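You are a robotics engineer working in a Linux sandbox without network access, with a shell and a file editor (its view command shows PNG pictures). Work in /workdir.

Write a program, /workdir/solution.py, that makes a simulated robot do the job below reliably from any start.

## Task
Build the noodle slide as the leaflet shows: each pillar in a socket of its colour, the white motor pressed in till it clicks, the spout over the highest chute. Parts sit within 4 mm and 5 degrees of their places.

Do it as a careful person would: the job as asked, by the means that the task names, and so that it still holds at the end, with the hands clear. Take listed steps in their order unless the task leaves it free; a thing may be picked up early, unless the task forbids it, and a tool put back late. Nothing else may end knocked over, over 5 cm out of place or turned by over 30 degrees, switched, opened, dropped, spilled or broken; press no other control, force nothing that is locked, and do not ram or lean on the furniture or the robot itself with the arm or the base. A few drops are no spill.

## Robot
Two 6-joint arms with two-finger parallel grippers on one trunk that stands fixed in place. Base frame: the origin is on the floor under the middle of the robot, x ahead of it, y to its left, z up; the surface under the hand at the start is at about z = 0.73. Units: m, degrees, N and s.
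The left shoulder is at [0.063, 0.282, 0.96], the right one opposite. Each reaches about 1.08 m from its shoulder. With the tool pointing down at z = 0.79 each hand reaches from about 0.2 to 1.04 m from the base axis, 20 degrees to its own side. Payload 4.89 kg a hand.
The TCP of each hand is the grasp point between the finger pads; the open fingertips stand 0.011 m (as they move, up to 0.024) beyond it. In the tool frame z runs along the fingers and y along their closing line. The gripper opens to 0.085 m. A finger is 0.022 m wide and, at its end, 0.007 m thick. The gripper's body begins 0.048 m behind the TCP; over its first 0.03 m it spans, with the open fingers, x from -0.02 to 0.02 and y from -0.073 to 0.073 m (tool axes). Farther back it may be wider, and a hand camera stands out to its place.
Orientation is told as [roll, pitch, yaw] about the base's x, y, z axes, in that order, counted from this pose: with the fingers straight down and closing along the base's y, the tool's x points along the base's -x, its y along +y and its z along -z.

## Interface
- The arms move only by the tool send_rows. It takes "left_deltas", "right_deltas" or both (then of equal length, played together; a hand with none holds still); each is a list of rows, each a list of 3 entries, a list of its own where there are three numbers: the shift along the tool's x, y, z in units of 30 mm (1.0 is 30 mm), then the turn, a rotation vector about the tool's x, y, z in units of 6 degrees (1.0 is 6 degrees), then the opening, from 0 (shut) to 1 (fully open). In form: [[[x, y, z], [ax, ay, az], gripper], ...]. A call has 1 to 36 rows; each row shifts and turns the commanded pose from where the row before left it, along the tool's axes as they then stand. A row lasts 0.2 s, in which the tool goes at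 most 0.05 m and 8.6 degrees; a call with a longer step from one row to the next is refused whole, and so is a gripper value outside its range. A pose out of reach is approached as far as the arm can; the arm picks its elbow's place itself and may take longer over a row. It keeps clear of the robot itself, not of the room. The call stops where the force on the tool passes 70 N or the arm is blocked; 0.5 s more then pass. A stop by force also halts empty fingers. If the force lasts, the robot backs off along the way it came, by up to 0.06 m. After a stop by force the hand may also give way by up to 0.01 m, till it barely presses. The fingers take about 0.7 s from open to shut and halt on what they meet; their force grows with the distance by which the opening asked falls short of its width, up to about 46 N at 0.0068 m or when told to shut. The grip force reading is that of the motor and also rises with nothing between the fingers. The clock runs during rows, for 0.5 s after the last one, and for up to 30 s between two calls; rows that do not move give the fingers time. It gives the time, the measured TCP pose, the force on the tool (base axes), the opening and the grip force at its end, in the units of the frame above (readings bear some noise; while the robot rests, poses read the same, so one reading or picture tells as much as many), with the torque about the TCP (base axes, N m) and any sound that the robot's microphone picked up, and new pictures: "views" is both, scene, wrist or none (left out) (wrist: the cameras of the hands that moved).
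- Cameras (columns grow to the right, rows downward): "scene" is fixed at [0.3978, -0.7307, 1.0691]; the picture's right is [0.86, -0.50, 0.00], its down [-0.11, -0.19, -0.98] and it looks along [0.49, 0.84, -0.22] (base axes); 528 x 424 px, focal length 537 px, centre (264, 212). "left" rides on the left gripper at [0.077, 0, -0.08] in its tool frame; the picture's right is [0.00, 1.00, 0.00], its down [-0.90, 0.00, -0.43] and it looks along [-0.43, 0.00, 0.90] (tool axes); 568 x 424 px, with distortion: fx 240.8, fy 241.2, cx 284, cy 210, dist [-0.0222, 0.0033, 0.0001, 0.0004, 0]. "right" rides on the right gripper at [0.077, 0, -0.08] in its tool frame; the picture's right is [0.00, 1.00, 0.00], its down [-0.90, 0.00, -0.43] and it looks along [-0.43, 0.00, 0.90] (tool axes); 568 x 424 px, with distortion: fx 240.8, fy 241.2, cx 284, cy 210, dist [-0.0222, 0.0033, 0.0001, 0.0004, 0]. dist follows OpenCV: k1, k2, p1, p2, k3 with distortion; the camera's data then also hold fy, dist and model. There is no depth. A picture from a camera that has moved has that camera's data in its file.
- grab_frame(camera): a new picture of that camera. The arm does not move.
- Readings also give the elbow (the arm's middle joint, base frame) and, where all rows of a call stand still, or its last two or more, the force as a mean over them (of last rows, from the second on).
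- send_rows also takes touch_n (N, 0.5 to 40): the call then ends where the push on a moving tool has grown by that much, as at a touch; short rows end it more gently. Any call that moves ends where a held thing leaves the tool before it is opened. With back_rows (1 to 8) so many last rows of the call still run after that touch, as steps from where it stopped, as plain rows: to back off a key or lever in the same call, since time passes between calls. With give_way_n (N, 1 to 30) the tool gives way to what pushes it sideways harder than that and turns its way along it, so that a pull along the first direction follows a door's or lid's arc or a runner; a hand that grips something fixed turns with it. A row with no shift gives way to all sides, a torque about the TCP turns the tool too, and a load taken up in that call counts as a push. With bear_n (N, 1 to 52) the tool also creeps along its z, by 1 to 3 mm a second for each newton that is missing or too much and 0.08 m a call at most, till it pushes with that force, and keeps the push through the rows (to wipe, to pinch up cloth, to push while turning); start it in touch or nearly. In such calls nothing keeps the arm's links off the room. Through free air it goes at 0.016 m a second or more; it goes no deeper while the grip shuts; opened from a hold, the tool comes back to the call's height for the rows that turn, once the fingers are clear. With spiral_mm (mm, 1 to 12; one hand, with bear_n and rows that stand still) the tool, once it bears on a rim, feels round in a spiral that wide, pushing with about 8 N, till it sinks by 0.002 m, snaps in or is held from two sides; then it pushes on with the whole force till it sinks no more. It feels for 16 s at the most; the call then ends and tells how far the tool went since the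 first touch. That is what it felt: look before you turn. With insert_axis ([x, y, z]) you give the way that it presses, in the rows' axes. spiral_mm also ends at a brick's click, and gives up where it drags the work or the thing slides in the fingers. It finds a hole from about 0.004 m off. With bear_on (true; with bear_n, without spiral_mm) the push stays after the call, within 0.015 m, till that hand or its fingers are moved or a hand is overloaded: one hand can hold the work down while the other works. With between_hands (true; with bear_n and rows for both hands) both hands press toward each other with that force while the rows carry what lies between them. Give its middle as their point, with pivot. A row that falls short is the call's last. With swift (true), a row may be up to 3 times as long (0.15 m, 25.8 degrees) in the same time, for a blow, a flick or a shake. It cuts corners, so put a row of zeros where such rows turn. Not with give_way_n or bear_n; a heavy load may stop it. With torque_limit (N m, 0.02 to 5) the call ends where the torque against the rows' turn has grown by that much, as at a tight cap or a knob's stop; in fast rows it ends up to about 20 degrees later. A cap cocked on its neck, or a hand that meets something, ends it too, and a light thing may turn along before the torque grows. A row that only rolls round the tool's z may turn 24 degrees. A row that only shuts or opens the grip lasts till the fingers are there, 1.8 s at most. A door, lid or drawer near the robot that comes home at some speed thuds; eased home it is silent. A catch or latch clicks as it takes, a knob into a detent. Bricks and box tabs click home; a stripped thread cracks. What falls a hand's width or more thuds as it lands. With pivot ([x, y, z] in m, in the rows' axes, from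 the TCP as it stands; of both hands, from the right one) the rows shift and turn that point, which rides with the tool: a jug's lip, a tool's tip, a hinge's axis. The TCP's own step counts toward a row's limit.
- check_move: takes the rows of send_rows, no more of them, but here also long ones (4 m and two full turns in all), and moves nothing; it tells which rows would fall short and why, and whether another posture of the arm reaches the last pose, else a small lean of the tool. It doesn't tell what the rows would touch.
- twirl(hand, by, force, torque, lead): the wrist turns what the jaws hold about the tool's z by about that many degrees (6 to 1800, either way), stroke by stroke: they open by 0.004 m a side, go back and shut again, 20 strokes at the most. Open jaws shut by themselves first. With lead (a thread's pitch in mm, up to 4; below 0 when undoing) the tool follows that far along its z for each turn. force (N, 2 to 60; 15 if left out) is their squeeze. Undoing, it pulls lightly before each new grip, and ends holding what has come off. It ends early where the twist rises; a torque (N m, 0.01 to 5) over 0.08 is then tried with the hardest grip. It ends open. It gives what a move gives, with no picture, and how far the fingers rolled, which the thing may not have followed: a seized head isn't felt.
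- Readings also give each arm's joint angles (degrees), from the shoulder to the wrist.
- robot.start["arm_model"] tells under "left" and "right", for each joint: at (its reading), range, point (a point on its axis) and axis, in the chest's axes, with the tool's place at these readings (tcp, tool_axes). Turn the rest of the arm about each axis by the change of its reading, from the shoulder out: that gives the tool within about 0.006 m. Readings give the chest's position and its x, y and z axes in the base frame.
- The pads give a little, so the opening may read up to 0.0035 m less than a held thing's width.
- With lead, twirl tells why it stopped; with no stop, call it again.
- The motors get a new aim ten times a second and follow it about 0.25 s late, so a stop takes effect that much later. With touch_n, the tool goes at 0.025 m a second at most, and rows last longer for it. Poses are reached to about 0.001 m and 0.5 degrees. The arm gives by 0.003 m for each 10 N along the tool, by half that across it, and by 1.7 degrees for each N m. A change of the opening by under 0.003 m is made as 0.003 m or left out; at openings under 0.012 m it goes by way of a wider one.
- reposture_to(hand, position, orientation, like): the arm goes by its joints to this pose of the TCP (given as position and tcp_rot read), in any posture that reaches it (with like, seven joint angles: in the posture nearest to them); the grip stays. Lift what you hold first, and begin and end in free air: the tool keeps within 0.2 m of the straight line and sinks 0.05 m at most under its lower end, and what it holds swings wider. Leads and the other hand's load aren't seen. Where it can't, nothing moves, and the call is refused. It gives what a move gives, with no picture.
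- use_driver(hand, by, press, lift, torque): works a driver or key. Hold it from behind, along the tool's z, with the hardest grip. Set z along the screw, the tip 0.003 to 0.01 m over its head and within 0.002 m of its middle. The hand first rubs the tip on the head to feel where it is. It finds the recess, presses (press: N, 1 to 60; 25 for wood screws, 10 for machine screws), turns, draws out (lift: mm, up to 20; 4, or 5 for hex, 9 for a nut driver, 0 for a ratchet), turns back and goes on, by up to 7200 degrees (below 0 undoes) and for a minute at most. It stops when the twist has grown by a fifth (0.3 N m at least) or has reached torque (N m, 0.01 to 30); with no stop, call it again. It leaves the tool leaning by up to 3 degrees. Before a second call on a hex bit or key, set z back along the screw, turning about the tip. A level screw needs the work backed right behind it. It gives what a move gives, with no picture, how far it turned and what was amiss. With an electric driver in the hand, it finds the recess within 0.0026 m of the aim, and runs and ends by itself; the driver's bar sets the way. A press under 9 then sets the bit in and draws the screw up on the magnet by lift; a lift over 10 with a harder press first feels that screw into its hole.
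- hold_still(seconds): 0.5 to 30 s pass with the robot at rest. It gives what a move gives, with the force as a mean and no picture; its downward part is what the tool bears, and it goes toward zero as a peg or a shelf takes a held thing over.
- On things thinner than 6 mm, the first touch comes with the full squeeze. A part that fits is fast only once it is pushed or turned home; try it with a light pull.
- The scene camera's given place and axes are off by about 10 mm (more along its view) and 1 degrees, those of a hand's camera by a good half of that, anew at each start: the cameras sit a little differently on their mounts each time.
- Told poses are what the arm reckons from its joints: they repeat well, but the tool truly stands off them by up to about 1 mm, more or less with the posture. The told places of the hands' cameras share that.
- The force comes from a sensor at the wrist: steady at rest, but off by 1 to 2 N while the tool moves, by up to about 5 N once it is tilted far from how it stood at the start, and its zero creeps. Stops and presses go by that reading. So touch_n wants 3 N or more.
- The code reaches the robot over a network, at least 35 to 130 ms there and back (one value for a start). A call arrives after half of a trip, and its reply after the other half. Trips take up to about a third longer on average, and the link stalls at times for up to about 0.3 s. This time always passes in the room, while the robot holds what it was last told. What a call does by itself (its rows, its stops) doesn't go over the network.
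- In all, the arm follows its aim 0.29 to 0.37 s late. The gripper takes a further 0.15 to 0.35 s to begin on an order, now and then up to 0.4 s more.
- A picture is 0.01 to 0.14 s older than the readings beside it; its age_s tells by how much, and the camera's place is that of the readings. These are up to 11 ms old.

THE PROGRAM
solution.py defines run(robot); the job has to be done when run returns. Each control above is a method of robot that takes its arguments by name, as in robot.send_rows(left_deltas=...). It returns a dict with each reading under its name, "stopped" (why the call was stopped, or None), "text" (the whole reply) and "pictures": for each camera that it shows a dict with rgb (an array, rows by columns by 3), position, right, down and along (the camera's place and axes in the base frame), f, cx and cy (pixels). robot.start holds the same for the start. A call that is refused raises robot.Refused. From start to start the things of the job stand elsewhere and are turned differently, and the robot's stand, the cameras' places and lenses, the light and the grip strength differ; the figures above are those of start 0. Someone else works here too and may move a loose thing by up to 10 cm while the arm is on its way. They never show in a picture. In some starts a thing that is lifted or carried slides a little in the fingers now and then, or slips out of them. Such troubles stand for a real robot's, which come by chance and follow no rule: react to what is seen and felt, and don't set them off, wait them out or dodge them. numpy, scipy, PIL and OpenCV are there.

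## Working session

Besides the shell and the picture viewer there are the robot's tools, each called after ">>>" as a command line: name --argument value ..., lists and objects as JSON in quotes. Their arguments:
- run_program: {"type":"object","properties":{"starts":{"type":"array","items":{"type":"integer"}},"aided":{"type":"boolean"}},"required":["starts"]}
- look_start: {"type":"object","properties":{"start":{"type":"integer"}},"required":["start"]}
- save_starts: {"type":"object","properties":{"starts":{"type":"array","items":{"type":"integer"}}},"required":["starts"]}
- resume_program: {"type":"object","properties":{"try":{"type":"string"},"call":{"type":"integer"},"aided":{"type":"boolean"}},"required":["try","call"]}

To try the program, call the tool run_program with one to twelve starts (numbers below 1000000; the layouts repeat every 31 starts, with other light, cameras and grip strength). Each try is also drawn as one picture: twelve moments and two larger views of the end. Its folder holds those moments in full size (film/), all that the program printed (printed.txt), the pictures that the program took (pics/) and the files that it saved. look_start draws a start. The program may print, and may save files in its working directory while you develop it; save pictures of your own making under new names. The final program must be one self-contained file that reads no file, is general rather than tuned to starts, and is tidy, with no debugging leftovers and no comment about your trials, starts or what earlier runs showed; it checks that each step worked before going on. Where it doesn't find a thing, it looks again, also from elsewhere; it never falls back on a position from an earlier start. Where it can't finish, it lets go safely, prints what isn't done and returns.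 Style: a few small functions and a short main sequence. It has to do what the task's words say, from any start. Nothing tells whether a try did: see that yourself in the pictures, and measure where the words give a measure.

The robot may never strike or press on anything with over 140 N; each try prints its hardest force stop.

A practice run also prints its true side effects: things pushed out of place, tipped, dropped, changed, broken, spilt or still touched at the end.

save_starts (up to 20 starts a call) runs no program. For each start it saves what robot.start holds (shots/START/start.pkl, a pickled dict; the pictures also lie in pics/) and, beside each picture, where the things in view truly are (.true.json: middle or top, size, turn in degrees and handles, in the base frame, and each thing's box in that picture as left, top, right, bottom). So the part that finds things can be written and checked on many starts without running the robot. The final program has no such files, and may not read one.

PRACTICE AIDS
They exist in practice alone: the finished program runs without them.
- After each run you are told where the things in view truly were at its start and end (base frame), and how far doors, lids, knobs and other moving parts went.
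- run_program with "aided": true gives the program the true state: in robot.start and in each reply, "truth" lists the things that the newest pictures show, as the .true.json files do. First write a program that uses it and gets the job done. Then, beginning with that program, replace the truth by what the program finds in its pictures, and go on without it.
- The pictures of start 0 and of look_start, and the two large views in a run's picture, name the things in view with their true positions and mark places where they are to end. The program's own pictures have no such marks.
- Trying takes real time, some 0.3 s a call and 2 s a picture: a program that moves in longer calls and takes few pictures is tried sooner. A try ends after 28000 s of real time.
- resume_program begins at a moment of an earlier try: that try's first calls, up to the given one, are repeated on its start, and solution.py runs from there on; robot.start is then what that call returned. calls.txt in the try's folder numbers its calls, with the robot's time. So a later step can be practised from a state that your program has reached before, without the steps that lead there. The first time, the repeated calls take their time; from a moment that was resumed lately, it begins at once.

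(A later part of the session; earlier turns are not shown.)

```bash
cd /workdir && cat src/i_work.py src/j_build.py
```

```text
# ---------------------------------------------------------------- choosing the next move

REGRASP_FEE = 8
Move = namedtuple("Move", "part hand grip width slack tool target")  # grip: the tool on the part; tool: its pose at the target


class Seat:
    """A place for a part: a point (mm) of one or two things, or of the table, and a way to be turned there."""

    def __init__(self, bases, point, turn=np.eye(4), guide=None, final=False):
        self.bases, self.point, self.turn, self.guide, self.final = bases, np.array(point) * MM, turn, guide, final

    @property
    def pose(self):
        if any(thing.pose is None for thing in self.bases):
            raise Trouble("what it goes on is not found")
        pose = self.turn.copy() if self.guide is None else self.guide.pose @ self.turn
        pose[:3, 3] = np.mean([carried(base.pose, self.point)[0] for base in self.bases] or [self.point], 0)
        return pose

    def goal(self, part):
        """The seated pose that is nearest to the part's own."""
        pose = self.pose
        if part.round:
            x, y = part.pose[:3, 0] @ pose[:3, :2] + (part.pose[:3, 1] @ pose[:3, 1::-1]) * (1, -1)
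            pose = pose @ frame(turn=np.degrees(np.arctan2(y, x)) * UP)
        return pose

    def miss(self, part):
        """How far the part is off this seat, in mm and in degrees."""
        goal = self.goal(part)
        return length(part.centre - carried(goal, part.middle)[0]) / MM, length(turn_between(goal, part.pose))


def stations(site, part, seat):
    """Groups of places where the part may be set down for a while: holes that it fits, then the bare table."""
    turns = spins(1 if part.round else 12)
    holes = [([rack], place) for rack in site.racks if rack.pose is not None for place, radius in rack.holes if radius == part.foot]
    if part.name == "spout" and seat:
        holes += [([post], (0, 0, PILLAR_LENGTH["black"] + 5)) for post in site.kit["black"]
                  if post.pose is not None and distance(post.pose[:3, 3] + 0.01 * UP, site.racks[0].solids) == 0]
        holes.append((seat.bases, seat.point / MM))
    seats = [Seat(bases, np.array(place) - (0, 0, 24 * (part.foot > 6)), turn) for bases, place in holes for turn in turns]
    if part.name == "chute" and site.racks[1].pose is not None:
        seats = [Seat(site.racks[1:], (x, 0, CHUTE_RACK_TOP), frame(turn=turn * UP), site.racks[1]) for x in CHUTE_ROWS for turn in (-90, 90)]
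    yield [station for station in seats
           if distance(carried(station.pose, part.hull[:, :3]), solids_of(site.things, part, *station.bases), 0.01).min() > 0.006]
    for rest in part.parks:
        yield [Seat([], (spot + rest[2, 3] * UP - turn[:3, :3] @ part.middle * (1, 1, 0)) / MM, turn)
               for spot in site.free_spots(part, rest) for turn in (turns if rest[2, 2] > 0.99 else spins(8)) @ rest]


def options(site, part, pose, grips, slack, solids=None):
    """The costs of the grips by hand and, if the part is round, by its turn; and the poses of the tool."""
    poses = pose @ spins(24 if part.round else 1)
    costs = [grip_costs(hand.arm, part, poses, grips, slack, solids or site.obstacles(hand, part)) for hand in site.hands]
    return np.array(costs), poses[:, None] @ grips["pose"]


def plan(site, part, seat, slack, direct):
    """The first move of the cheapest way to bring the part to its seat, straight or by way of stations; or None."""
    grips = part.grips
    if part.carrier in site.hands:
        grips = np.append(np.array((np.linalg.inv(part.local), part.carrier.span, np.inf), GRIP), grips)
        take, starts = np.full((2, 1, len(grips)), np.inf), (part.pose @ grips["pose"])[None]
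        take[site.hands.index(part.carrier), 0, 0] = 0
    else:
        take, starts = options(site, part, part.pose, grips, slack)
        take += grips["fee"]
    places, found = [], []
    for group in itertools.chain([[seat]], [] if direct else stations(site, part, seat)):
        places += group
        found += [options(site, part, place.pose, grips, slack) for place in group]
        costs, to_go = np.array([cost.min(1) for cost, _ in found]), np.full((len(places), 1, 1), np.inf)
        if np.isinf(take.min() + costs[0].min()):
            break
        to_go[0] = 0
        for _ in range(2):
            to_go[1:] = REGRASP_FEE + (costs[1:] + grips["fee"] + (costs + to_go).min(0)).min((1, 2), keepdims=True)
        totals = take.min(1) + costs + to_go
        if totals.min() < np.inf:
            place, side, grip = np.unravel_index(totals.argmin(), totals.shape)
            start, (cost, tools) = starts[take[side, :, grip].argmin(), grip], found[place]
            return Move(part, site.hands[side], np.linalg.inv(part.pose) @ start, grips["width"][grip], slack,
                        tools[cost[side, :, grip].argmin(), grip], places[place])
    return None


def next_move(site, part, seat):
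    """The simplest plan there is for filling the seat, or None. Loose twins stand in for each other, the farthest first."""
    twins = [part] + [thing for thing in site.loose() if thing.name == part.name and thing is not part and not part.carrier]
    poses = sorted((twin.pose for twin in twins), key=lambda pose: -pose[0, 3])
    for direct, slack, first in itertools.product((True, False), SLACKS, range(len(twins))):
        for twin, pose in zip(twins, poses[first:] + poses[:first]):
            twin.pose = pose
        move = plan(site, part, seat, slack, direct)
        if move:
            return move
    return None


def parking(site, part):
    """A move that sets a held part down anywhere."""
    for station in itertools.chain.from_iterable(stations(site, part, None)):
        for slack in SLACKS:
            move = plan(site, part, station, slack, True)
            if move:
                return move
    raise Trouble("no place to set it down")


def clearing(site, part, seat):
    """A move that puts aside a loose part which keeps the arms from this one or from its seat."""
    loose = [thing for thing in site.loose() if thing is not part]
    for pose, slack in itertools.product((seat.pose, part.pose), SLACKS):
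        costs, tools = options(site, part, pose, part.grips, slack, site.solids(part, *loose))
        blocked = np.array([np.isinf(options(site, part, pose, part.grips, slack, thing.solids)[0]) for thing in loose])
        totals = costs + part.grips["fee"] + 2 * REGRASP_FEE * blocked.sum(0)
        side, turn, grip = np.unravel_index(totals.argmin(), totals.shape)
        for thing in sorted(itertools.compress(loose, blocked[..., side, turn, grip] & (totals.min() < np.inf)), key=lambda thing: -thing.centre[2]):
            for station in itertools.chain.from_iterable(stations(site, thing, None)):
                cost = tool_costs(site.hands[side].arm, tools[turn, [grip]], part.grips["width"][grip], slack,
                                  part.depth + LIFT, posed(station.pose, thing.shape))
                move = cost[0] < costs[side, turn, grip] + 0.1 and plan(site, thing, station, SLACKS[0], True)
                if move:
                    return move
    raise Trouble("no grip reaches both the part and its seat")


def choose(site, part, seat):
    """The move that comes next in bringing the part to its seat."""
    held = next((hand.held for hand in site.hands if hand.held), None)
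    move = next_move(site, part, seat) if held in (None, part) else None
    return move or (parking(site, held) if held else clearing(site, part, seat))


def leaflet_steps(site):
    """The parts and their seats, in the leaflet's order."""
    kit, tub = site.kit, site.tub
    (lower, upper), (post,) = kit["riser"], kit["black"]
    steps = [(kit["basket"][0], [tub], (*BASKET_RING, TUB_FLOOR), 0), (kit["motor"][0], [tub], (*MOTOR_RING, TUB_FLOOR), 0)]
    for (colour, flow), chute in zip(FLOW.items(), kit["chute"]):
        steps += [(pillar, [tub], (*place, TUB_FLOOR), 0) for pillar, place in zip(kit[colour], SOCKETS[colour])]
        steps.append((chute, kit[colour], (0, 0, PILLAR_LENGTH[colour]), flow))
    steps += [(lower, kit["motor"], (0, 0, 50), 0), (upper, [lower], (0, 0, 100), 0), (kit["spout"][0], [upper], (0, 0, 100), 0),
              (post, [tub], (*SOCKETS["black"][0], TUB_FLOOR), 0), (kit["dish"][0], [post], (0, 0, PILLAR_LENGTH["black"]), 0)]
    return [(part, Seat(bases, point, frame(turn=turn * UP), tub, final=True)) for part, bases, point, turn in steps]


# ---------------------------------------------------------------- taking a part and putting it in

NEAR_DOUBT = (4, 4, 0.5, 0.5, 0.5, 3)
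HELD_DOUBT, SLID_DOUBT = (2, 0.7, 2, 1, 2, 1), (6, 0.7, 6, 1, 6, 1)
SLIDES = np.mgrid[-21:21.1:0.75, :1, -21:21.1:0.75].reshape(3, -1).T * MM
BASE_DOUBT = (1.5, 1.5, 0, 0, 0, 0.4)
SEATED_DOUBT = (2, 2, 2, 1.5, 1.5, 1.5)
OVERSHOOT = 0.005
SURE_TUB = 0.15


def sight(site, part, views):
    """Fits a loose part to close pictures, or gives it up as lost."""
    planned = part.pose
    if settle(part, views, site.solids(part), NEAR_DOUBT, (10, 6, 3, 2, 2)) < SURE:
        site.lose(part)
        raise Trouble("it is not where it was")
    if length(carried(planned, part.middle) - part.centre) > 0.006 or length(turn_between(planned, part.pose)) > 5:
        raise Trouble("it stands otherwise than planned for")


def take(site, move):
    """Grips the part, aiming by pictures on the way, and lifts it clear."""
    hand, part, opening = move.hand, move.part, move.width + move.slack
    site.travel(hand, backed(part.pose @ move.grip, HOVER), opening)
    views = [hand.picture()]
    sight(site, part, views)
    hand.adjust(backed(part.pose @ move.grip, HOVER))
    try:
        if hand.feel(part.pose @ move.grip, 6, 0.005) > 0.004:
            raise Trouble("the fingers met something")
        sight(site, part, views + [hand.picture()])
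        hand.adjust(part.pose @ move.grip)
        hand.set_fingers(0)
        if abs(hand.width - move.width) > 0.0045:
            raise Trouble("the fingers did not close on it")
    except Trouble:
        hand.withdraw(opening)
        raise
    hand.held, hand.span, hand.slack = part, move.width, move.slack
    part.ride(hand)
    if hand.feel(shifted(hand.pose, (part.depth + LIFT) * UP), 30, 0.005) > 0.008:
        raise Trouble("it did not come free")
    check_hold(site, hand, hand.picture())


def check_grip(site, hand):
    if abs(hand.width - hand.span) > min(0.008, hand.span - 0.0005):
        site.lose(hand.held)
        raise Trouble("it has left the fingers")


def check_hold(site, hand, view, trust=0.06):
    """Finds how the held part sits in the fingers. A slide is believed only if it suits the picture better by the trust."""
    check_grip(site, hand)
    part, others = hand.held, site.solids(hand.held)
    pitched = hand.pose @ frame(turn=np.outer(np.arange(-12, 13), (0, 1, 0))) @ part.local
    slid = scan(part, [view], [], pitched, SLIDES @ hand.pose[:3, :3].T, 4)
    found = []
    for pose, doubt, bonus in [(part.pose, HELD_DOUBT, trust)] + [(pose, SLID_DOUBT, 0) for pose in slid]:
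        part.pose = pose
        fit(part, [view], others, doubt, (4, 3, 2, 2), np.linalg.inv(part.local))
        found.append((merit(part, [view], others) + bonus, part.pose))
    part.pose = max(found, key=lambda pair: pair[0])[1]


def check_bases(site, seat, views):
    """Fits what the seat belongs to."""
    tub, others = site.tub, site.solids(site.tub)
    if seat.final and agreement(tub, views, others) and settle(tub, views, others, BASE_DOUBT, (8, 4, 2, 2)) < SURE_TUB:
        site.lose(tub)
        raise Trouble("the tub is not where it was")
    for base in seat.bases:
        if base is not tub:
            if base.carrier is tub:
                base.pose = base.seat.goal(base)
            fit(base, views, site.solids(base), BASE_DOUBT)


def line_up(site, hand, seat, side_views):
    """Brings the held part just over its seat, by pictures. Returns the pose of the tool that seats it."""
    part = hand.held
    for _ in range(4):
        view = hand.picture()
        check_hold(site, hand, view)
        check_bases(site, seat, [view] + side_views)
        goal = seat.goal(part) @ np.linalg.inv(part.local)
        turn, aside = length(turn_between(hand.pose, goal)), length(goal[:2, 3] - hand.pose[:2, 3])
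        if turn > 10 or aside > 0.015:
            raise Trouble("it has shifted")
        hand.adjust(shifted(goal, (part.depth + 0.008) * UP))
        if turn < 1.5 and aside < 0.003:
            break
    return goal


def insert(site, hand, seat):
    """Lowers the held part into its seat, feeling for the hole if it lands on the rim and pushing on if it sticks."""
    part = hand.held
    snug, side_views = seat.bases and part.depth > 0.005, []
    for spiral in (4, 6):
        goal, unloaded = line_up(site, hand, seat, side_views), hand.force
        hand.feel(shifted(goal, -OVERSHOOT * UP), 14 if snug else 5, 0.002)
        if snug and hand.above(goal) > 0.7 * part.depth:
            hand.bear_down(12, 10, spiral_mm=spiral)
        for force in (20, 28):
            if snug and 0.003 < hand.above(goal) < 0.7 * part.depth:
                hand.ease(unloaded)
                hand.feel(shifted(hand.pose, -(hand.above(goal) + OVERSHOOT) * UP), force, 0.001)
        seated = hand.above(goal) < (max(0.0045, 0.45 * part.depth) if snug else 0.007)
        hand.ease(unloaded)
        if seated:
            return
        hand.move(shifted(hand.pose, (part.depth + LIFT - hand.above(goal)) * UP), 0.005)
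        above = hand.pose
        side_views = [site.look([hand], seat.pose[:3, 3] + 0.03 * RING[::4] + 0.03 * UP, 0.2, [hand.picture()])]
        check_hold(site, hand, side_views[0], trust=0)
        site.travel(hand, above)
    raise Trouble("it does not go in")


def check_seated(site, hand, part, seat):
    """Makes sure, from several sides if need be, that the part sits on its seat."""
    views = [hand.picture()]
    while True:
        part.pose = seat.goal(part)
        check_bases(site, seat, views)
        part.pose = seat.goal(part)
        if not seat.bases and len(views) > 1:
            nudge(part, views, site.solids(part))
        seen = settle(part, views, site.solids(part), SEATED_DOUBT) > SURE
        if seen and max(seat.miss(part)) < 4:
            part.pose = seat.goal(part)
            return
        if len(views) == 3:
            if seen and not seat.final:
                return
            if not seen:
                site.lose(part)
            raise Trouble("it does not sit right")
        views.append(site.look_at([hand] + site.hands, part, 0.15, views))


def put(site, move):
    """Carries the held part to its target, seats it, lets go and checks it."""
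    hand, part, seat = move.hand, move.part, move.target
    site.travel(hand, shifted(move.tool, (part.depth + LIFT) * UP))
    insert(site, hand, seat)
    hand.let_go()
    if not (part.name == "motor" and site.clicked()):
        check_seated(site, hand, part, seat)
    if seat.final:
        part.pose, part.seat = seat.goal(part), seat
        if part.name == "motor":
            press_home(site, part)
        part.ride(site.tub)


def held_as_planned(move):
    slip = move.part.local @ move.grip
    return length(slip[:3, 3]) < 0.003 and length(turn_between(np.eye(4), slip)) < 3


def account_for(site, part):
    """Notes what has left the fingers and looks for whatever is missing. Tells whether the part and the tub are there."""
    for hand in site.hands:
        if hand.held:
            with contextlib.suppress(Trouble):
                check_grip(site, hand)
    missing = [thing for thing in (site.tub, *site.lost, part) if thing.pose is None]
    if missing:
        site.find(missing[0])
    return site.tub.pose is not None and part.pose is not None


def bring(site, part, seat):
    """Gets the part onto its seat, trying other grips and ways when something fails."""
    troubles = 0
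    for moves in range(30):
        if troubles == 8 or not account_for(site, part):
            break
        try:
            move = choose(site, part, seat)
            if not move.hand.held:
                take(site, move)
            if held_as_planned(move):
                put(site, move)
                if move.target is seat:
                    return
        except Trouble as trouble:
            troubles += 1
            print(f"{part.name}: {trouble}")
        part.grips["fee"] += site.dice.uniform(0, 0.5 * troubles + 0.1 * moves, len(part.grips))
    raise Trouble(f"the {part.name} could not be placed")


def press_home(site, motor):
    """Presses on the motor with shut fingers, harder each time, till it has clicked."""
    if site.clicked():
        return
    leans = np.vstack([spins(12) @ frame(turn=(0, lean, 0)) for lean in (-40, -25, -12, 0, 12, 25, 40)])
    tools = shifted(backed(leans @ TOOL_DOWN, fingertip(0)), carried(motor.pose, 0.066 * UP)[0])
    costs = np.array([tool_costs(hand.arm, tools, 0, 0, -0.02, site.obstacles(hand, motor)) + 20 * (1 + tools[:, 2, 2])
                      + length(hand.arm.joints(tools) - hand.arm.joints(hand.pose)) for hand in site.hands])
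    if np.isinf(costs.min()):
        raise Trouble("no hand can press on it")
    side, turn = np.unravel_index(costs.argmin(), costs.shape)
    hand, tool = site.hands[side], tools[turn]
    site.travel(hand, tool, 0.0)
    unloaded = hand.force
    on_top = 0.001 < hand.feel(shifted(tool, -(0.016 + OVERSHOOT) * UP), 10, 0.002) < 0.017
    for force in (30, 42, 52, 52):
        if on_top and not site.clicked():
            hand.bear_down(force, 12)
    hand.ease(unloaded)
    hand.move(tool)
    if not site.clicked():
        raise Trouble("the motor did not click")


def stand_down(site):
    """Sets down what a hand may still hold, and takes both hands clear of the table."""
    for hand in sorted(site.hands, key=lambda hand: hand.held is None):
        try:
            if hand.held:
                with contextlib.suppress(Trouble):
                    site.travel(hand, shifted(parking(site, hand.held).tool, (hand.held.depth + LIFT) * UP))
                hand.feel(shifted(hand.pose, (TABLE_Z - hand.pose[2, 3]) * UP), 6, 0.004)
                hand.let_go()
            site.travel(hand, hand.home)
        except Trouble as trouble:
            print(f"The {hand.side} hand is not clear: {trouble}.")


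def run(robot):
    site = Site(robot)
    steps = leaflet_steps(site)
    try:
        site.get_acquainted(robot.start)
        while steps:
            bring(site, *steps[0])
            steps.pop(0)
    except Trouble as trouble:
        print(f"Stopped, as {trouble}. Not built in: {', '.join(part.name for part, _ in steps)}.")
    stand_down(site)
```

```bash
cd /workdir && cat src/d_view.py src/e_find.py
```

```text
# ---------------------------------------------------------------- pictures and fitting shapes to them

TONE_AXES = np.float32([[1, -1, 0], [0, 1, -1], [1 / 3, 1 / 3, 1 / 3]]).T
COLOURS = {  # mean and spread of log(red / green), log(green / blue) and log brightness, less those of the table
    "wood": ((0.02, 0.04, -0.2), (0.11, 0.18, 0.7)),
    "cream": ((-0.16, -0.07, 0.2), (0.06, 0.14, 0.5)), "white": ((-0.19, -0.33, 0.2), (0.08, 0.13, 0.5)),
    "green": ((-0.42, 0.55, -0.5), (0.17, 0.35, 0.7)), "red": ((0.75, 0, -0.6), (0.25, 0.35, 0.7)),
    "blue": ((-0.55, -0.9, -0.35), (0.2, 0.27, 0.7)), "yellow": ((0, 1.1, -0.3), (0.13, 0.45, 0.7)),
    "black": ((-0.14, -0.25, -1.1), (0.12, 0.2, 0.45)), "white in daylight": ((-0.25, -0.62, 0.2), (0.08, 0.15, 0.5))}
TABLE_SPOTS = np.mgrid[0.6:1.05:0.015, -0.45:0.55:0.015, TABLE_Z:TABLE_Z + 0.01].reshape(3, -1).T
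SURVEY_VIEWS = 9
GRAIN = 0.04


class View:
    """A picture of a hand camera, freed of distortion, with the hand's own fingers masked."""

    def __init__(self, picture, hand):
        self.hand, self.tool = hand, hand.pose
        self.focal = np.array([picture["f"], picture["fy"]])
        self.centre = np.array([picture["cx"], picture["cy"]]) - 0.5
        self.lens = np.vstack([np.c_[np.diag(self.focal), self.centre], UP])
        self.rgb = cv2.GaussianBlur(cv2.undistort(picture["rgb"], self.lens, np.array(picture["dist"])), (0, 0), 0.5)
        self.open = self.unhidden(hand_hull(hand.width))
        self.colours, self.grain = self.classify(), self.directions()

    def unhidden(self, hull):
        """Marks the pixels that look past the hand."""
        height, width = self.rgb.shape[:2]
        pixels = np.mgrid[1.5:width:4, 1.5:height:4].T
        rays = unit(np.dstack([(pixels - self.centre) / self.focal, np.ones(pixels.shape[:2])]))
        hull = hull[hull[:, 0] < 0.04]
        centres = carried(np.linalg.inv(self.hand.mount), hull[:, :3])
        hidden = (rays @ centres.T > np.sqrt(length(centres) ** 2 - (hull[:, 3] + 0.0015) ** 2)).any(-1)
        return np.pad(cv2.resize(np.uint8(~hidden), (width, height))[4:-4, 4:-4], 4)

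    def classify(self):
        """For each colour of the kit, how likely each pixel shows it, judged against the wood of the table."""
        tones = np.log(self.rgb + np.float32(6)) @ TONE_AXES
        table = self.sample(self.open, self.project(TABLE_SPOTS)[0]) > 0
        self.hand.tints.append(self.sample(tones, self.project(TABLE_SPOTS[table])[0]))
        tones[..., :2] -= np.median(np.vstack(self.hand.tints[:SURVEY_VIEWS]), 0)[:2]
        light = np.where(self.open, tones[..., 2], np.median(tones[self.open > 0, 2]))
        light = cv2.medianBlur((40 * light[::4, ::4]).astype(np.uint8), 41)
        tones[..., 2] -= cv2.resize(light, self.open.shape[::-1]) / np.float32(40)
        odds = {name: np.exp(-0.5 * (((tones - np.float32(mean)) / np.float32(spread)) ** 2) @ np.ones(3, np.float32))
                for name, (mean, spread) in COLOURS.items()}
        total = sum(odds.values()) + 0.02
        shares = {name: value / total for name, value in odds.items()}
        smooth = cv2.GaussianBlur(tones[..., 2], (0, 0), 0.8)
        shares["rim"] = cv2.blur(np.minimum(cv2.morphologyEx(smooth, cv2.MORPH_GRADIENT, np.ones((3, 3))) / 0.3, 1) ** 2, (3, 3))
        shares["white"] += shares.pop("white in daylight")
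        shares["paper"] = shares["white"] + shares["cream"]
        shares["brown"] = (shares["wood"] + shares["black"]) * np.clip(-tones[..., 2] / 0.5, 0, 1)
        return {name: (255 * share).astype(np.uint8) for name, share in shares.items()}

    def directions(self):
        """Cosine and sine of twice the direction across each pixel's edge, scaled down where that is faint."""
        tones = cv2.GaussianBlur(np.log(self.rgb + np.float32(10)) @ TONE_AXES, (0, 0), 0.7)
        dx, dy = (cv2.Sobel(tones, -1, *order, scale=1 / 8) for order in ((1, 0), (0, 1)))
        xx, yy, xy = ((a * b) @ np.ones(3, np.float32) for a, b in ((dx, dx), (dy, dy), (dx, dy)))
        return (np.dstack([xx - yy, 2 * xy]) * (127 * self.open / (xx + yy + GRAIN ** 2))[..., None]).astype(np.int8)

    @property
    def camera(self):
        return self.tool @ self.hand.mount

    def project(self, points):
        camera = self.camera
        local = (points - camera[:3, 3]) @ camera[:3, :3]
        depth = np.maximum(local[..., 2], 1e-3)
        return local[..., :2] / depth[..., None] * self.focal + self.centre, depth

    @staticmethod
    def sample(image, pixels):
        column, row = (np.clip(pixels[..., i] + 0.5, 0, image.shape[1 - i] - 1).astype(int) for i in (0, 1))
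        return image[row, column]

    def edges(self, thing, solids, anywhere=False):
        """Points and tangents, in the thing's frame, of its unhidden edges: those in the picture, or anywhere."""
        eye = self.camera[:3, 3]
        points, tangents = thing.outline(carried(np.linalg.inv(thing.pose), eye)[0])
        rays = carried(thing.pose, points) - eye
        inside = (self.sample(self.open, self.project(rays + eye)[0]) > 0) | anywhere
        points, tangents, rays = points[inside], tangents[inside], rays[inside]
        aside = 0.0004 * unit(np.cross(rays, tangents @ thing.pose[:3, :3].T))
        free = np.maximum(*(cast(eye, unit(rays + step), solids)[0] for step in (aside, -aside))) > length(rays) - 0.0012
        return points[free], tangents[free]

    def alignment(self, pose, points, tangents, shifts):
        """For each shift of a pose, the sum of how well the picture's grain runs along the edges that it carries."""
        placed = carried(pose, points)
        along = self.project(carried(pose, points + MM * tangents))[0] - self.project(placed)[0]
        doubled = 2 * np.arctan2(along[:, 1], along[:, 0])
        grain = self.sample(self.grain, self.project(placed + shifts[:, None])[0])
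        return -(grain[..., 0] @ np.cos(doubled) + grain[..., 1] @ np.sin(doubled)) / 127

    def contrast(self, pixels, normals, reach):
        """Steps along the normals, and the change of colour at each."""
        steps = np.arange(-reach - 1, reach + 1.1, 0.5)
        across = pixels[:, None] + steps[:, None] * normals[:, None]
        spots = (across + np.array([-1.0, 0.0, 1.0])[:, None, None, None] * (normals[:, None, ::-1] * (1, -1))).astype(np.float32)
        profile = sum(cv2.remap(self.rgb, spot, None, cv2.INTER_LINEAR, borderMode=cv2.BORDER_REPLICATE) / 3 for spot in spots) + 10
        change = (profile[:, 2:] - profile[:, :-2]) / profile.mean(1, keepdims=True)
        return steps[1:-1], length(change - 0.5 * change.mean(2, keepdims=True))

    def match(self, points, tangents, reach):
        """For edge points: how far the picture's edge lies off (px), how sure that is, and px per m of shift."""
        pixels = self.project(points)[0]
        normals = unit(self.project(points + 1e-4 * tangents)[0] - pixels)[:, ::-1] * (1, -1)
        pull = np.stack([((self.project(points + 1e-5 * axis)[0] - pixels) * normals).sum(1) for axis in np.eye(3)], 1) / 1e-5
        steps, change = self.contrast(pixels, normals, reach)
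        peaks = (change[:, 1:-1] >= change[:, 2:]) & (change[:, 1:-1] > change[:, :-2])
        likely = common_shift(normals, change, reach) if reach > 3 else 0
        worth = peaks * np.sqrt(change[:, 1:-1]) * np.exp(-1.4 * ((steps[1:-1] - likely) / min(reach, 3)) ** 2)
        best = worth.argmax(1) + 1
        before, at, after = (change[np.arange(len(best)), best + k] for k in (-1, 0, 1))
        off = steps[best] + np.clip(0.25 * (before - after) / np.minimum(before - 2 * at + after, -1e-9), -0.5, 0.5)
        return off, peaks.any(1) * np.clip((at - 0.02) / 0.06, 0, 1), pull


def common_shift(normals, change, reach):
    """The shift in the picture that suits all edge points best, told along their normals."""
    shifts = np.mgrid[-reach:reach + 1, -reach:reach + 1].reshape(2, -1).T
    shifts = shifts[length(shifts) <= reach]
    along = normals @ shifts.T
    votes = np.take_along_axis(np.minimum(change, 0.2), np.rint(2 * (along + reach + 0.5)).astype(int), 1).sum(0)
    return along[:, [np.argmax(votes * np.exp(-0.15 * (length(shifts) / reach) ** 2))]]


def levers(pose, points, pull):
    """How edges move in the picture per mm of shift and per degree of turn about the axes of a pose."""
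    points, pull = (points - pose[:3, 3]) @ pose[:3, :3], pull @ pose[:3, :3]
    return np.c_[pull * MM, np.radians(np.cross(points, pull))]


def robust_step(slopes, misses, trust, doubt, moved, scale):
    """The change of parameters that best explains the misses, given their doubt and how far they have moved."""
    step, prior = np.zeros(len(doubt)), (EDGE_NOISE / doubt) ** 2
    for _ in range(6):
        weighted = slopes.T * trust / (1 + ((misses - slopes @ step) / scale) ** 2)
        step = np.linalg.solve(weighted @ slopes + np.diag(prior), weighted @ misses - prior * moved)
    return step


EDGE_NOISE = 1.0
MOUNT_DOUBT = (6, 6, 6, 0.8, 0.8, 0.8)


def fit(thing, views, others, doubt, reaches=(5, 3, 2, 2), pivot=np.eye(4), hand=None):
    """Moves a thing about a pivot in it, and a hand's camera if given, till its edges match the pictures.

    Returns the share of its edges that the pictures bear out."""
    doubt = np.array(tuple(doubt) + (MOUNT_DOUBT if hand else ()), float) + 1e-3
    moved = np.zeros(len(doubt))
    for index, reach in enumerate(reaches):
        if index % 2 == 0:
            sights = [(view, *view.edges(thing, others + thing.solids)) for view in views]
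        terms = []
        for view, points, tangents in sights:
            if len(points):
                points = carried(thing.pose, points)
                off, trust, pull = view.match(points, tangents @ thing.pose[:3, :3].T, reach)
                slopes = np.c_[levers(thing.pose @ pivot, points, pull), -levers(view.camera, points, pull)]
                terms.append((slopes[:, :len(doubt)], off, trust))
        if not terms:
            return 0.0
        slopes, off, trust = (np.concatenate(column) for column in zip(*terms))
        step = robust_step(slopes, off, trust, doubt, moved, 0.25 * min(reach, 6))
        moved += step
        thing.pose = thing.pose @ pivot @ frame(step[:3], step[3:6]) @ np.linalg.inv(pivot)
        if hand:
            hand.mount = hand.mount @ frame(step[6:9], step[9:])
    return (trust * np.exp(-((off - slopes @ step) / 0.9) ** 2)).sum() / (len(off) + 10)


# ---------------------------------------------------------------- finding things

CELL, MAP_CORNER, MAP_SHAPE, MAP_RIM = 0.004, np.array([0.35, -0.75]), (225, 400), 70
FOUND = 0.18
LEVELS, FALLEN_DOUBT, FALLEN_HANDICAP = (0, 12, 26, 42), (8,) * 6, 0.08


def solids_of(things, *but):
    return [solid for thing in things if thing not in but for solid in thing.solids]


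def agreement(thing, views, others):
    """How well the pictures show the thing's colours where they should; 0 to 1, or None if it is not in sight."""
    if not thing.swatches:
        return 1.0
    solids = thing.solids + others
    points = carried(thing.pose, np.vstack([rows[:60, 0] for rows in thing.swatches.values()]))
    seen = {colour: [] for colour in thing.swatches}
    for view in views:
        eye, pixels = view.camera[:3, 3], view.project(points)[0]
        reach, index = cast(eye, unit(points - eye), solids)
        shown = (reach < FAR) & (index < len(thing.shape)) & (view.sample(view.open, pixels) > 0)
        colours = np.array([solid.colour for solid in solids])[index]
        for colour in seen:
            seen[colour] += list(view.sample(view.colours[colour], pixels[shown & (colours == colour)]) / 255)
    shares = [np.mean(values) + 0.01 for values in seen.values() if len(values) > 4]
    return np.exp(np.mean(np.log(shares))) if shares else None


class ColourMap:
    """Level slices of space, telling how well the pictures agree on a colour there that no known thing explains."""

    def __init__(self, views, known):
        self.views, self.slices = views, {}
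        hulls = [corners(solid) for solid in known if solid.role != "paint" and solid.colour not in ("wood", "board")]
        self.free = [view.open.copy() for view in views]
        for view, free in zip(views, self.free):
            for hull in hulls:
                pixels, depth = view.project(hull)
                if depth.min() > 0.02:
                    outline = cv2.convexHull(np.rint(pixels).astype(np.int32))
                    cv2.polylines(cv2.fillConvexPoly(free, outline, 0), [outline], True, 0, 2)

    def slice(self, colour, level):
        if (colour, level) not in self.slices:
            total, count = np.zeros(MAP_SHAPE, np.float32), np.full(MAP_SHAPE, 1.5, np.float32)
            plane = np.array([[0, CELL, MAP_CORNER[0]], [CELL, 0, MAP_CORNER[1]], [0, 0, level * CELL], [0, 0, 1]])
            for view, free in zip(self.views, self.free):
                warp = view.lens @ np.linalg.inv(view.camera)[:3] @ plane
                ahead = np.add.outer(np.arange(MAP_SHAPE[0]) * warp[2, 1], np.arange(MAP_SHAPE[1]) * warp[2, 0]) + warp[2, 2] > 0.05
                seen, value = (cv2.warpPerspective(image, warp, MAP_SHAPE[::-1], flags=cv2.WARP_INVERSE_MAP)
                               for image in (free, view.colours[colour]))
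                count += seen * ahead
                total += seen * ahead * value
            self.slices[colour, level] = np.pad(total / count / 255, MAP_RIM)
        return self.slices[colour, level]

    def likeness(self, thing, pose):
        """For each cell, how much it looks as if the thing, turned and raised as in the pose, had its middle there."""
        factors = []
        for colour, rows in thing.swatches.items():
            points = carried(pose, rows[rows[:, 1] @ pose[2, :3] > 0.6, 0][:24]) - carried(pose, thing.middle) * (1, 1, 0)
            if len(points) > 2:
                cells = np.rint(points / CELL).astype(int) + (MAP_RIM, MAP_RIM, 0)
                factors.append(sum(self.slice(colour, z)[x:x + MAP_SHAPE[0], y:y + MAP_SHAPE[1]] for x, y, z in cells) / len(cells))
        score = np.prod(factors, 0) ** (1 / len(factors))
        return score - 0.7 * cv2.blur(score, (int(1.5 * thing.size / CELL) | 1,) * 2)

    def candidates(self, thing, rest, levels, count):
        """The likeliest poses of the thing when it rests in this way at one of the levels (mm), best first."""
        found = []
        upright = thing.round and abs(rest[2, 2]) > 0.99
        turns = spins(1 if upright else int(np.clip(thing.size / 0.002, 16, 60)))
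        for turn, level in itertools.product(turns[angle(turns[:, :3, 0], RING[0]) <= thing.leeway], levels):
            pose = shifted(turn @ rest, (TABLE_Z + level * MM) * UP)
            score = self.likeness(thing, pose)
            peaks = np.argwhere((score == cv2.dilate(score, np.ones((7, 7)))) & (score > max(0.02, 0.4 * score.max())))
            for cell in peaks[np.argsort(-score[tuple(peaks.T)])[:count]]:
                shift = MAP_CORNER + cell * CELL - carried(pose, thing.middle)[0, :2]
                found.append((score[tuple(cell)], shifted(pose, (*shift, 0))))
        return [pose for _, pose in sorted(found, key=lambda pair: -pair[0])]


def merit(thing, views, others):
    """How well the edges and colours in the pictures bear out the thing's pose; 0 to 1."""
    edges = [view.edges(thing, others + thing.solids) for view in views]
    aligned = sum(view.alignment(thing.pose, *lines, np.zeros((1, 3)))[0] for view, lines in zip(views, edges))
    return max(aligned, 0) / sum([len(points) + 15 for points, _ in edges], 1e-9) * (agreement(thing, views, others) or 0) ** 0.25


def settle(thing, views, others, doubt, reaches=(6, 4, 2, 2)):
    """Fits the thing about its middle, in the base's axes. Returns the merit of that."""
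    pivot = np.eye(4)
    pivot[:3, :3], pivot[:3, 3] = thing.pose[:3, :3].T, thing.middle
    fit(thing, views, others, doubt, reaches, pivot)
    return merit(thing, views, others)


def scan(thing, views, others, poses, shifts, count=1):
    """Of a row of poses, each with all the shifts, those at which the thing's edges suit the pictures best."""
    scores, peaks = np.zeros((len(poses), len(shifts))), []
    for view in views:
        points, tangents = (rows[::len(rows) // 120 + 1] for rows in view.edges(thing, others + thing.solids, anywhere=True))
        scores += [view.alignment(pose, points, tangents, shifts) for pose in poses]
    for _ in range(count):
        best, shift = np.unravel_index(scores.argmax(), scores.shape)
        peaks.append(shifted(poses[best], shifts[shift]))
        scores[max(best - 2, 0):best + 3, length(shifts - shifts[shift]) < 0.004] = -np.inf
    return peaks


def nudge(thing, views, others):
    """Slides and turns the thing a little on the table, to where its edges suit the pictures best."""
    steps = [0] if thing.round and thing.pose[2, 2] > 0.99 else np.arange(-4, 5) * np.degrees(0.003 / thing.size)
    poses = shifted(frame(turn=np.outer(steps, UP)) @ shifted(thing.pose, -thing.centre), thing.centre)
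    thing.pose, = scan(thing, views, others, poses, np.mgrid[-20:21:2, -20:21:2, :1].reshape(3, -1).T * MM)


def facing(views, thing, others, count=6):
    """The views that show a thing best."""
    points = carried(thing.pose, thing.points[::len(thing.points) // 12])

    def clarity(view):
        eye, (pixels, depth) = view.camera[:3, 3], view.project(points)
        shown = view.sample(view.open, pixels) * (cast(eye, unit(points - eye), [TABLE] + others)[0] > length(points - eye) - 0.01)
        return np.mean((0.1 + shown) / depth / (1 + (length(pixels - view.centre) / 250) ** 4))
    return sorted(views, key=clarity, reverse=True)[:count]


def distinct(thing, poses, others, count):
    """The first of the poses that differ from one another and leave the others their room."""
    kept, places = [], []
    for pose in poses:
        marks = carried(pose, thing.middle + thing.size * np.array([0 * UP, UP, (not thing.round, 0, 0)]))
        if len(kept) < count and all(length(marks - old).max() > 0.01 + 0.2 * thing.size for old in places):
            if distance(marks[0], others) > 0.004:
                kept.append(pose)
                places.append(marks)
    return kept


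def search(things, views, others, fallen=False, least=FOUND):
    """Looks all over the pictures for things of one kind, and gives a pose to each one that it finds."""
    for thing in things:
        known = others + solids_of(things)
        colours, best = ColourMap(views, known), (least, None)
        ways = [(rest, [0], 6, thing.doubt, 0) for rest in thing.rests]
        ways += [(fall, LEVELS, 3, FALLEN_DOUBT, FALLEN_HANDICAP) for fall in thing.falls if fallen]
        for rest, levels, tries, doubt, handicap in ways:
            for thing.pose in distinct(thing, colours.candidates(thing, rest, levels, tries), known, tries):
                clear = facing(views, thing, known)
                nudge(thing, clear, known)
                score = settle(thing, clear, known, doubt) - handicap
                if score > best[0] and distance(thing.centre, known) > 0.004:
                    best = score, thing.pose
        thing.merit, thing.pose = best
        if thing.pose is None:
            return


def find_rack(rack, feet, views, others):
    """Puts the rack where most of its holes lie under the feet of the parts and its edges show best."""
    holes, options = np.array([place for place, _ in rack.holes]) * (MM, MM, 0), {}
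    for (a, b), (p, q) in itertools.product(itertools.combinations(feet, 2), itertools.permutations(holes, 2)):
        if abs(length((b - a)[:2]) - length(q - p)) < 0.005:
            pose = frame(turn=np.degrees(np.arctan2(*(b - a)[1::-1]) - np.arctan2(*(q - p)[1::-1])) * UP)
            pose = shifted(pose, ((a + b) / 2 - carried(pose, (p + q) / 2)[0]) * (1, 1, 0) + TABLE_Z * UP)
            misses = length((carried(pose, holes)[:, None] - feet)[..., :2])
            key = tuple(np.where(misses.min(0) < 0.008, misses.argmin(0), -1))
            options[key] = min(options.get(key, (np.inf,)), (np.minimum(misses.min(0), 0.008).sum(), pose), key=lambda pair: pair[0])
    best = FOUND, None
    for _, pose in sorted(options.values(), key=lambda pair: pair[0])[:6]:
        rack.pose = pose
        score = settle(rack, facing(views, rack, others, 8), others, rack.doubt)
        best = max(best, (score, rack.pose), key=lambda pair: pair[0])
    rack.merit, rack.pose = best
```

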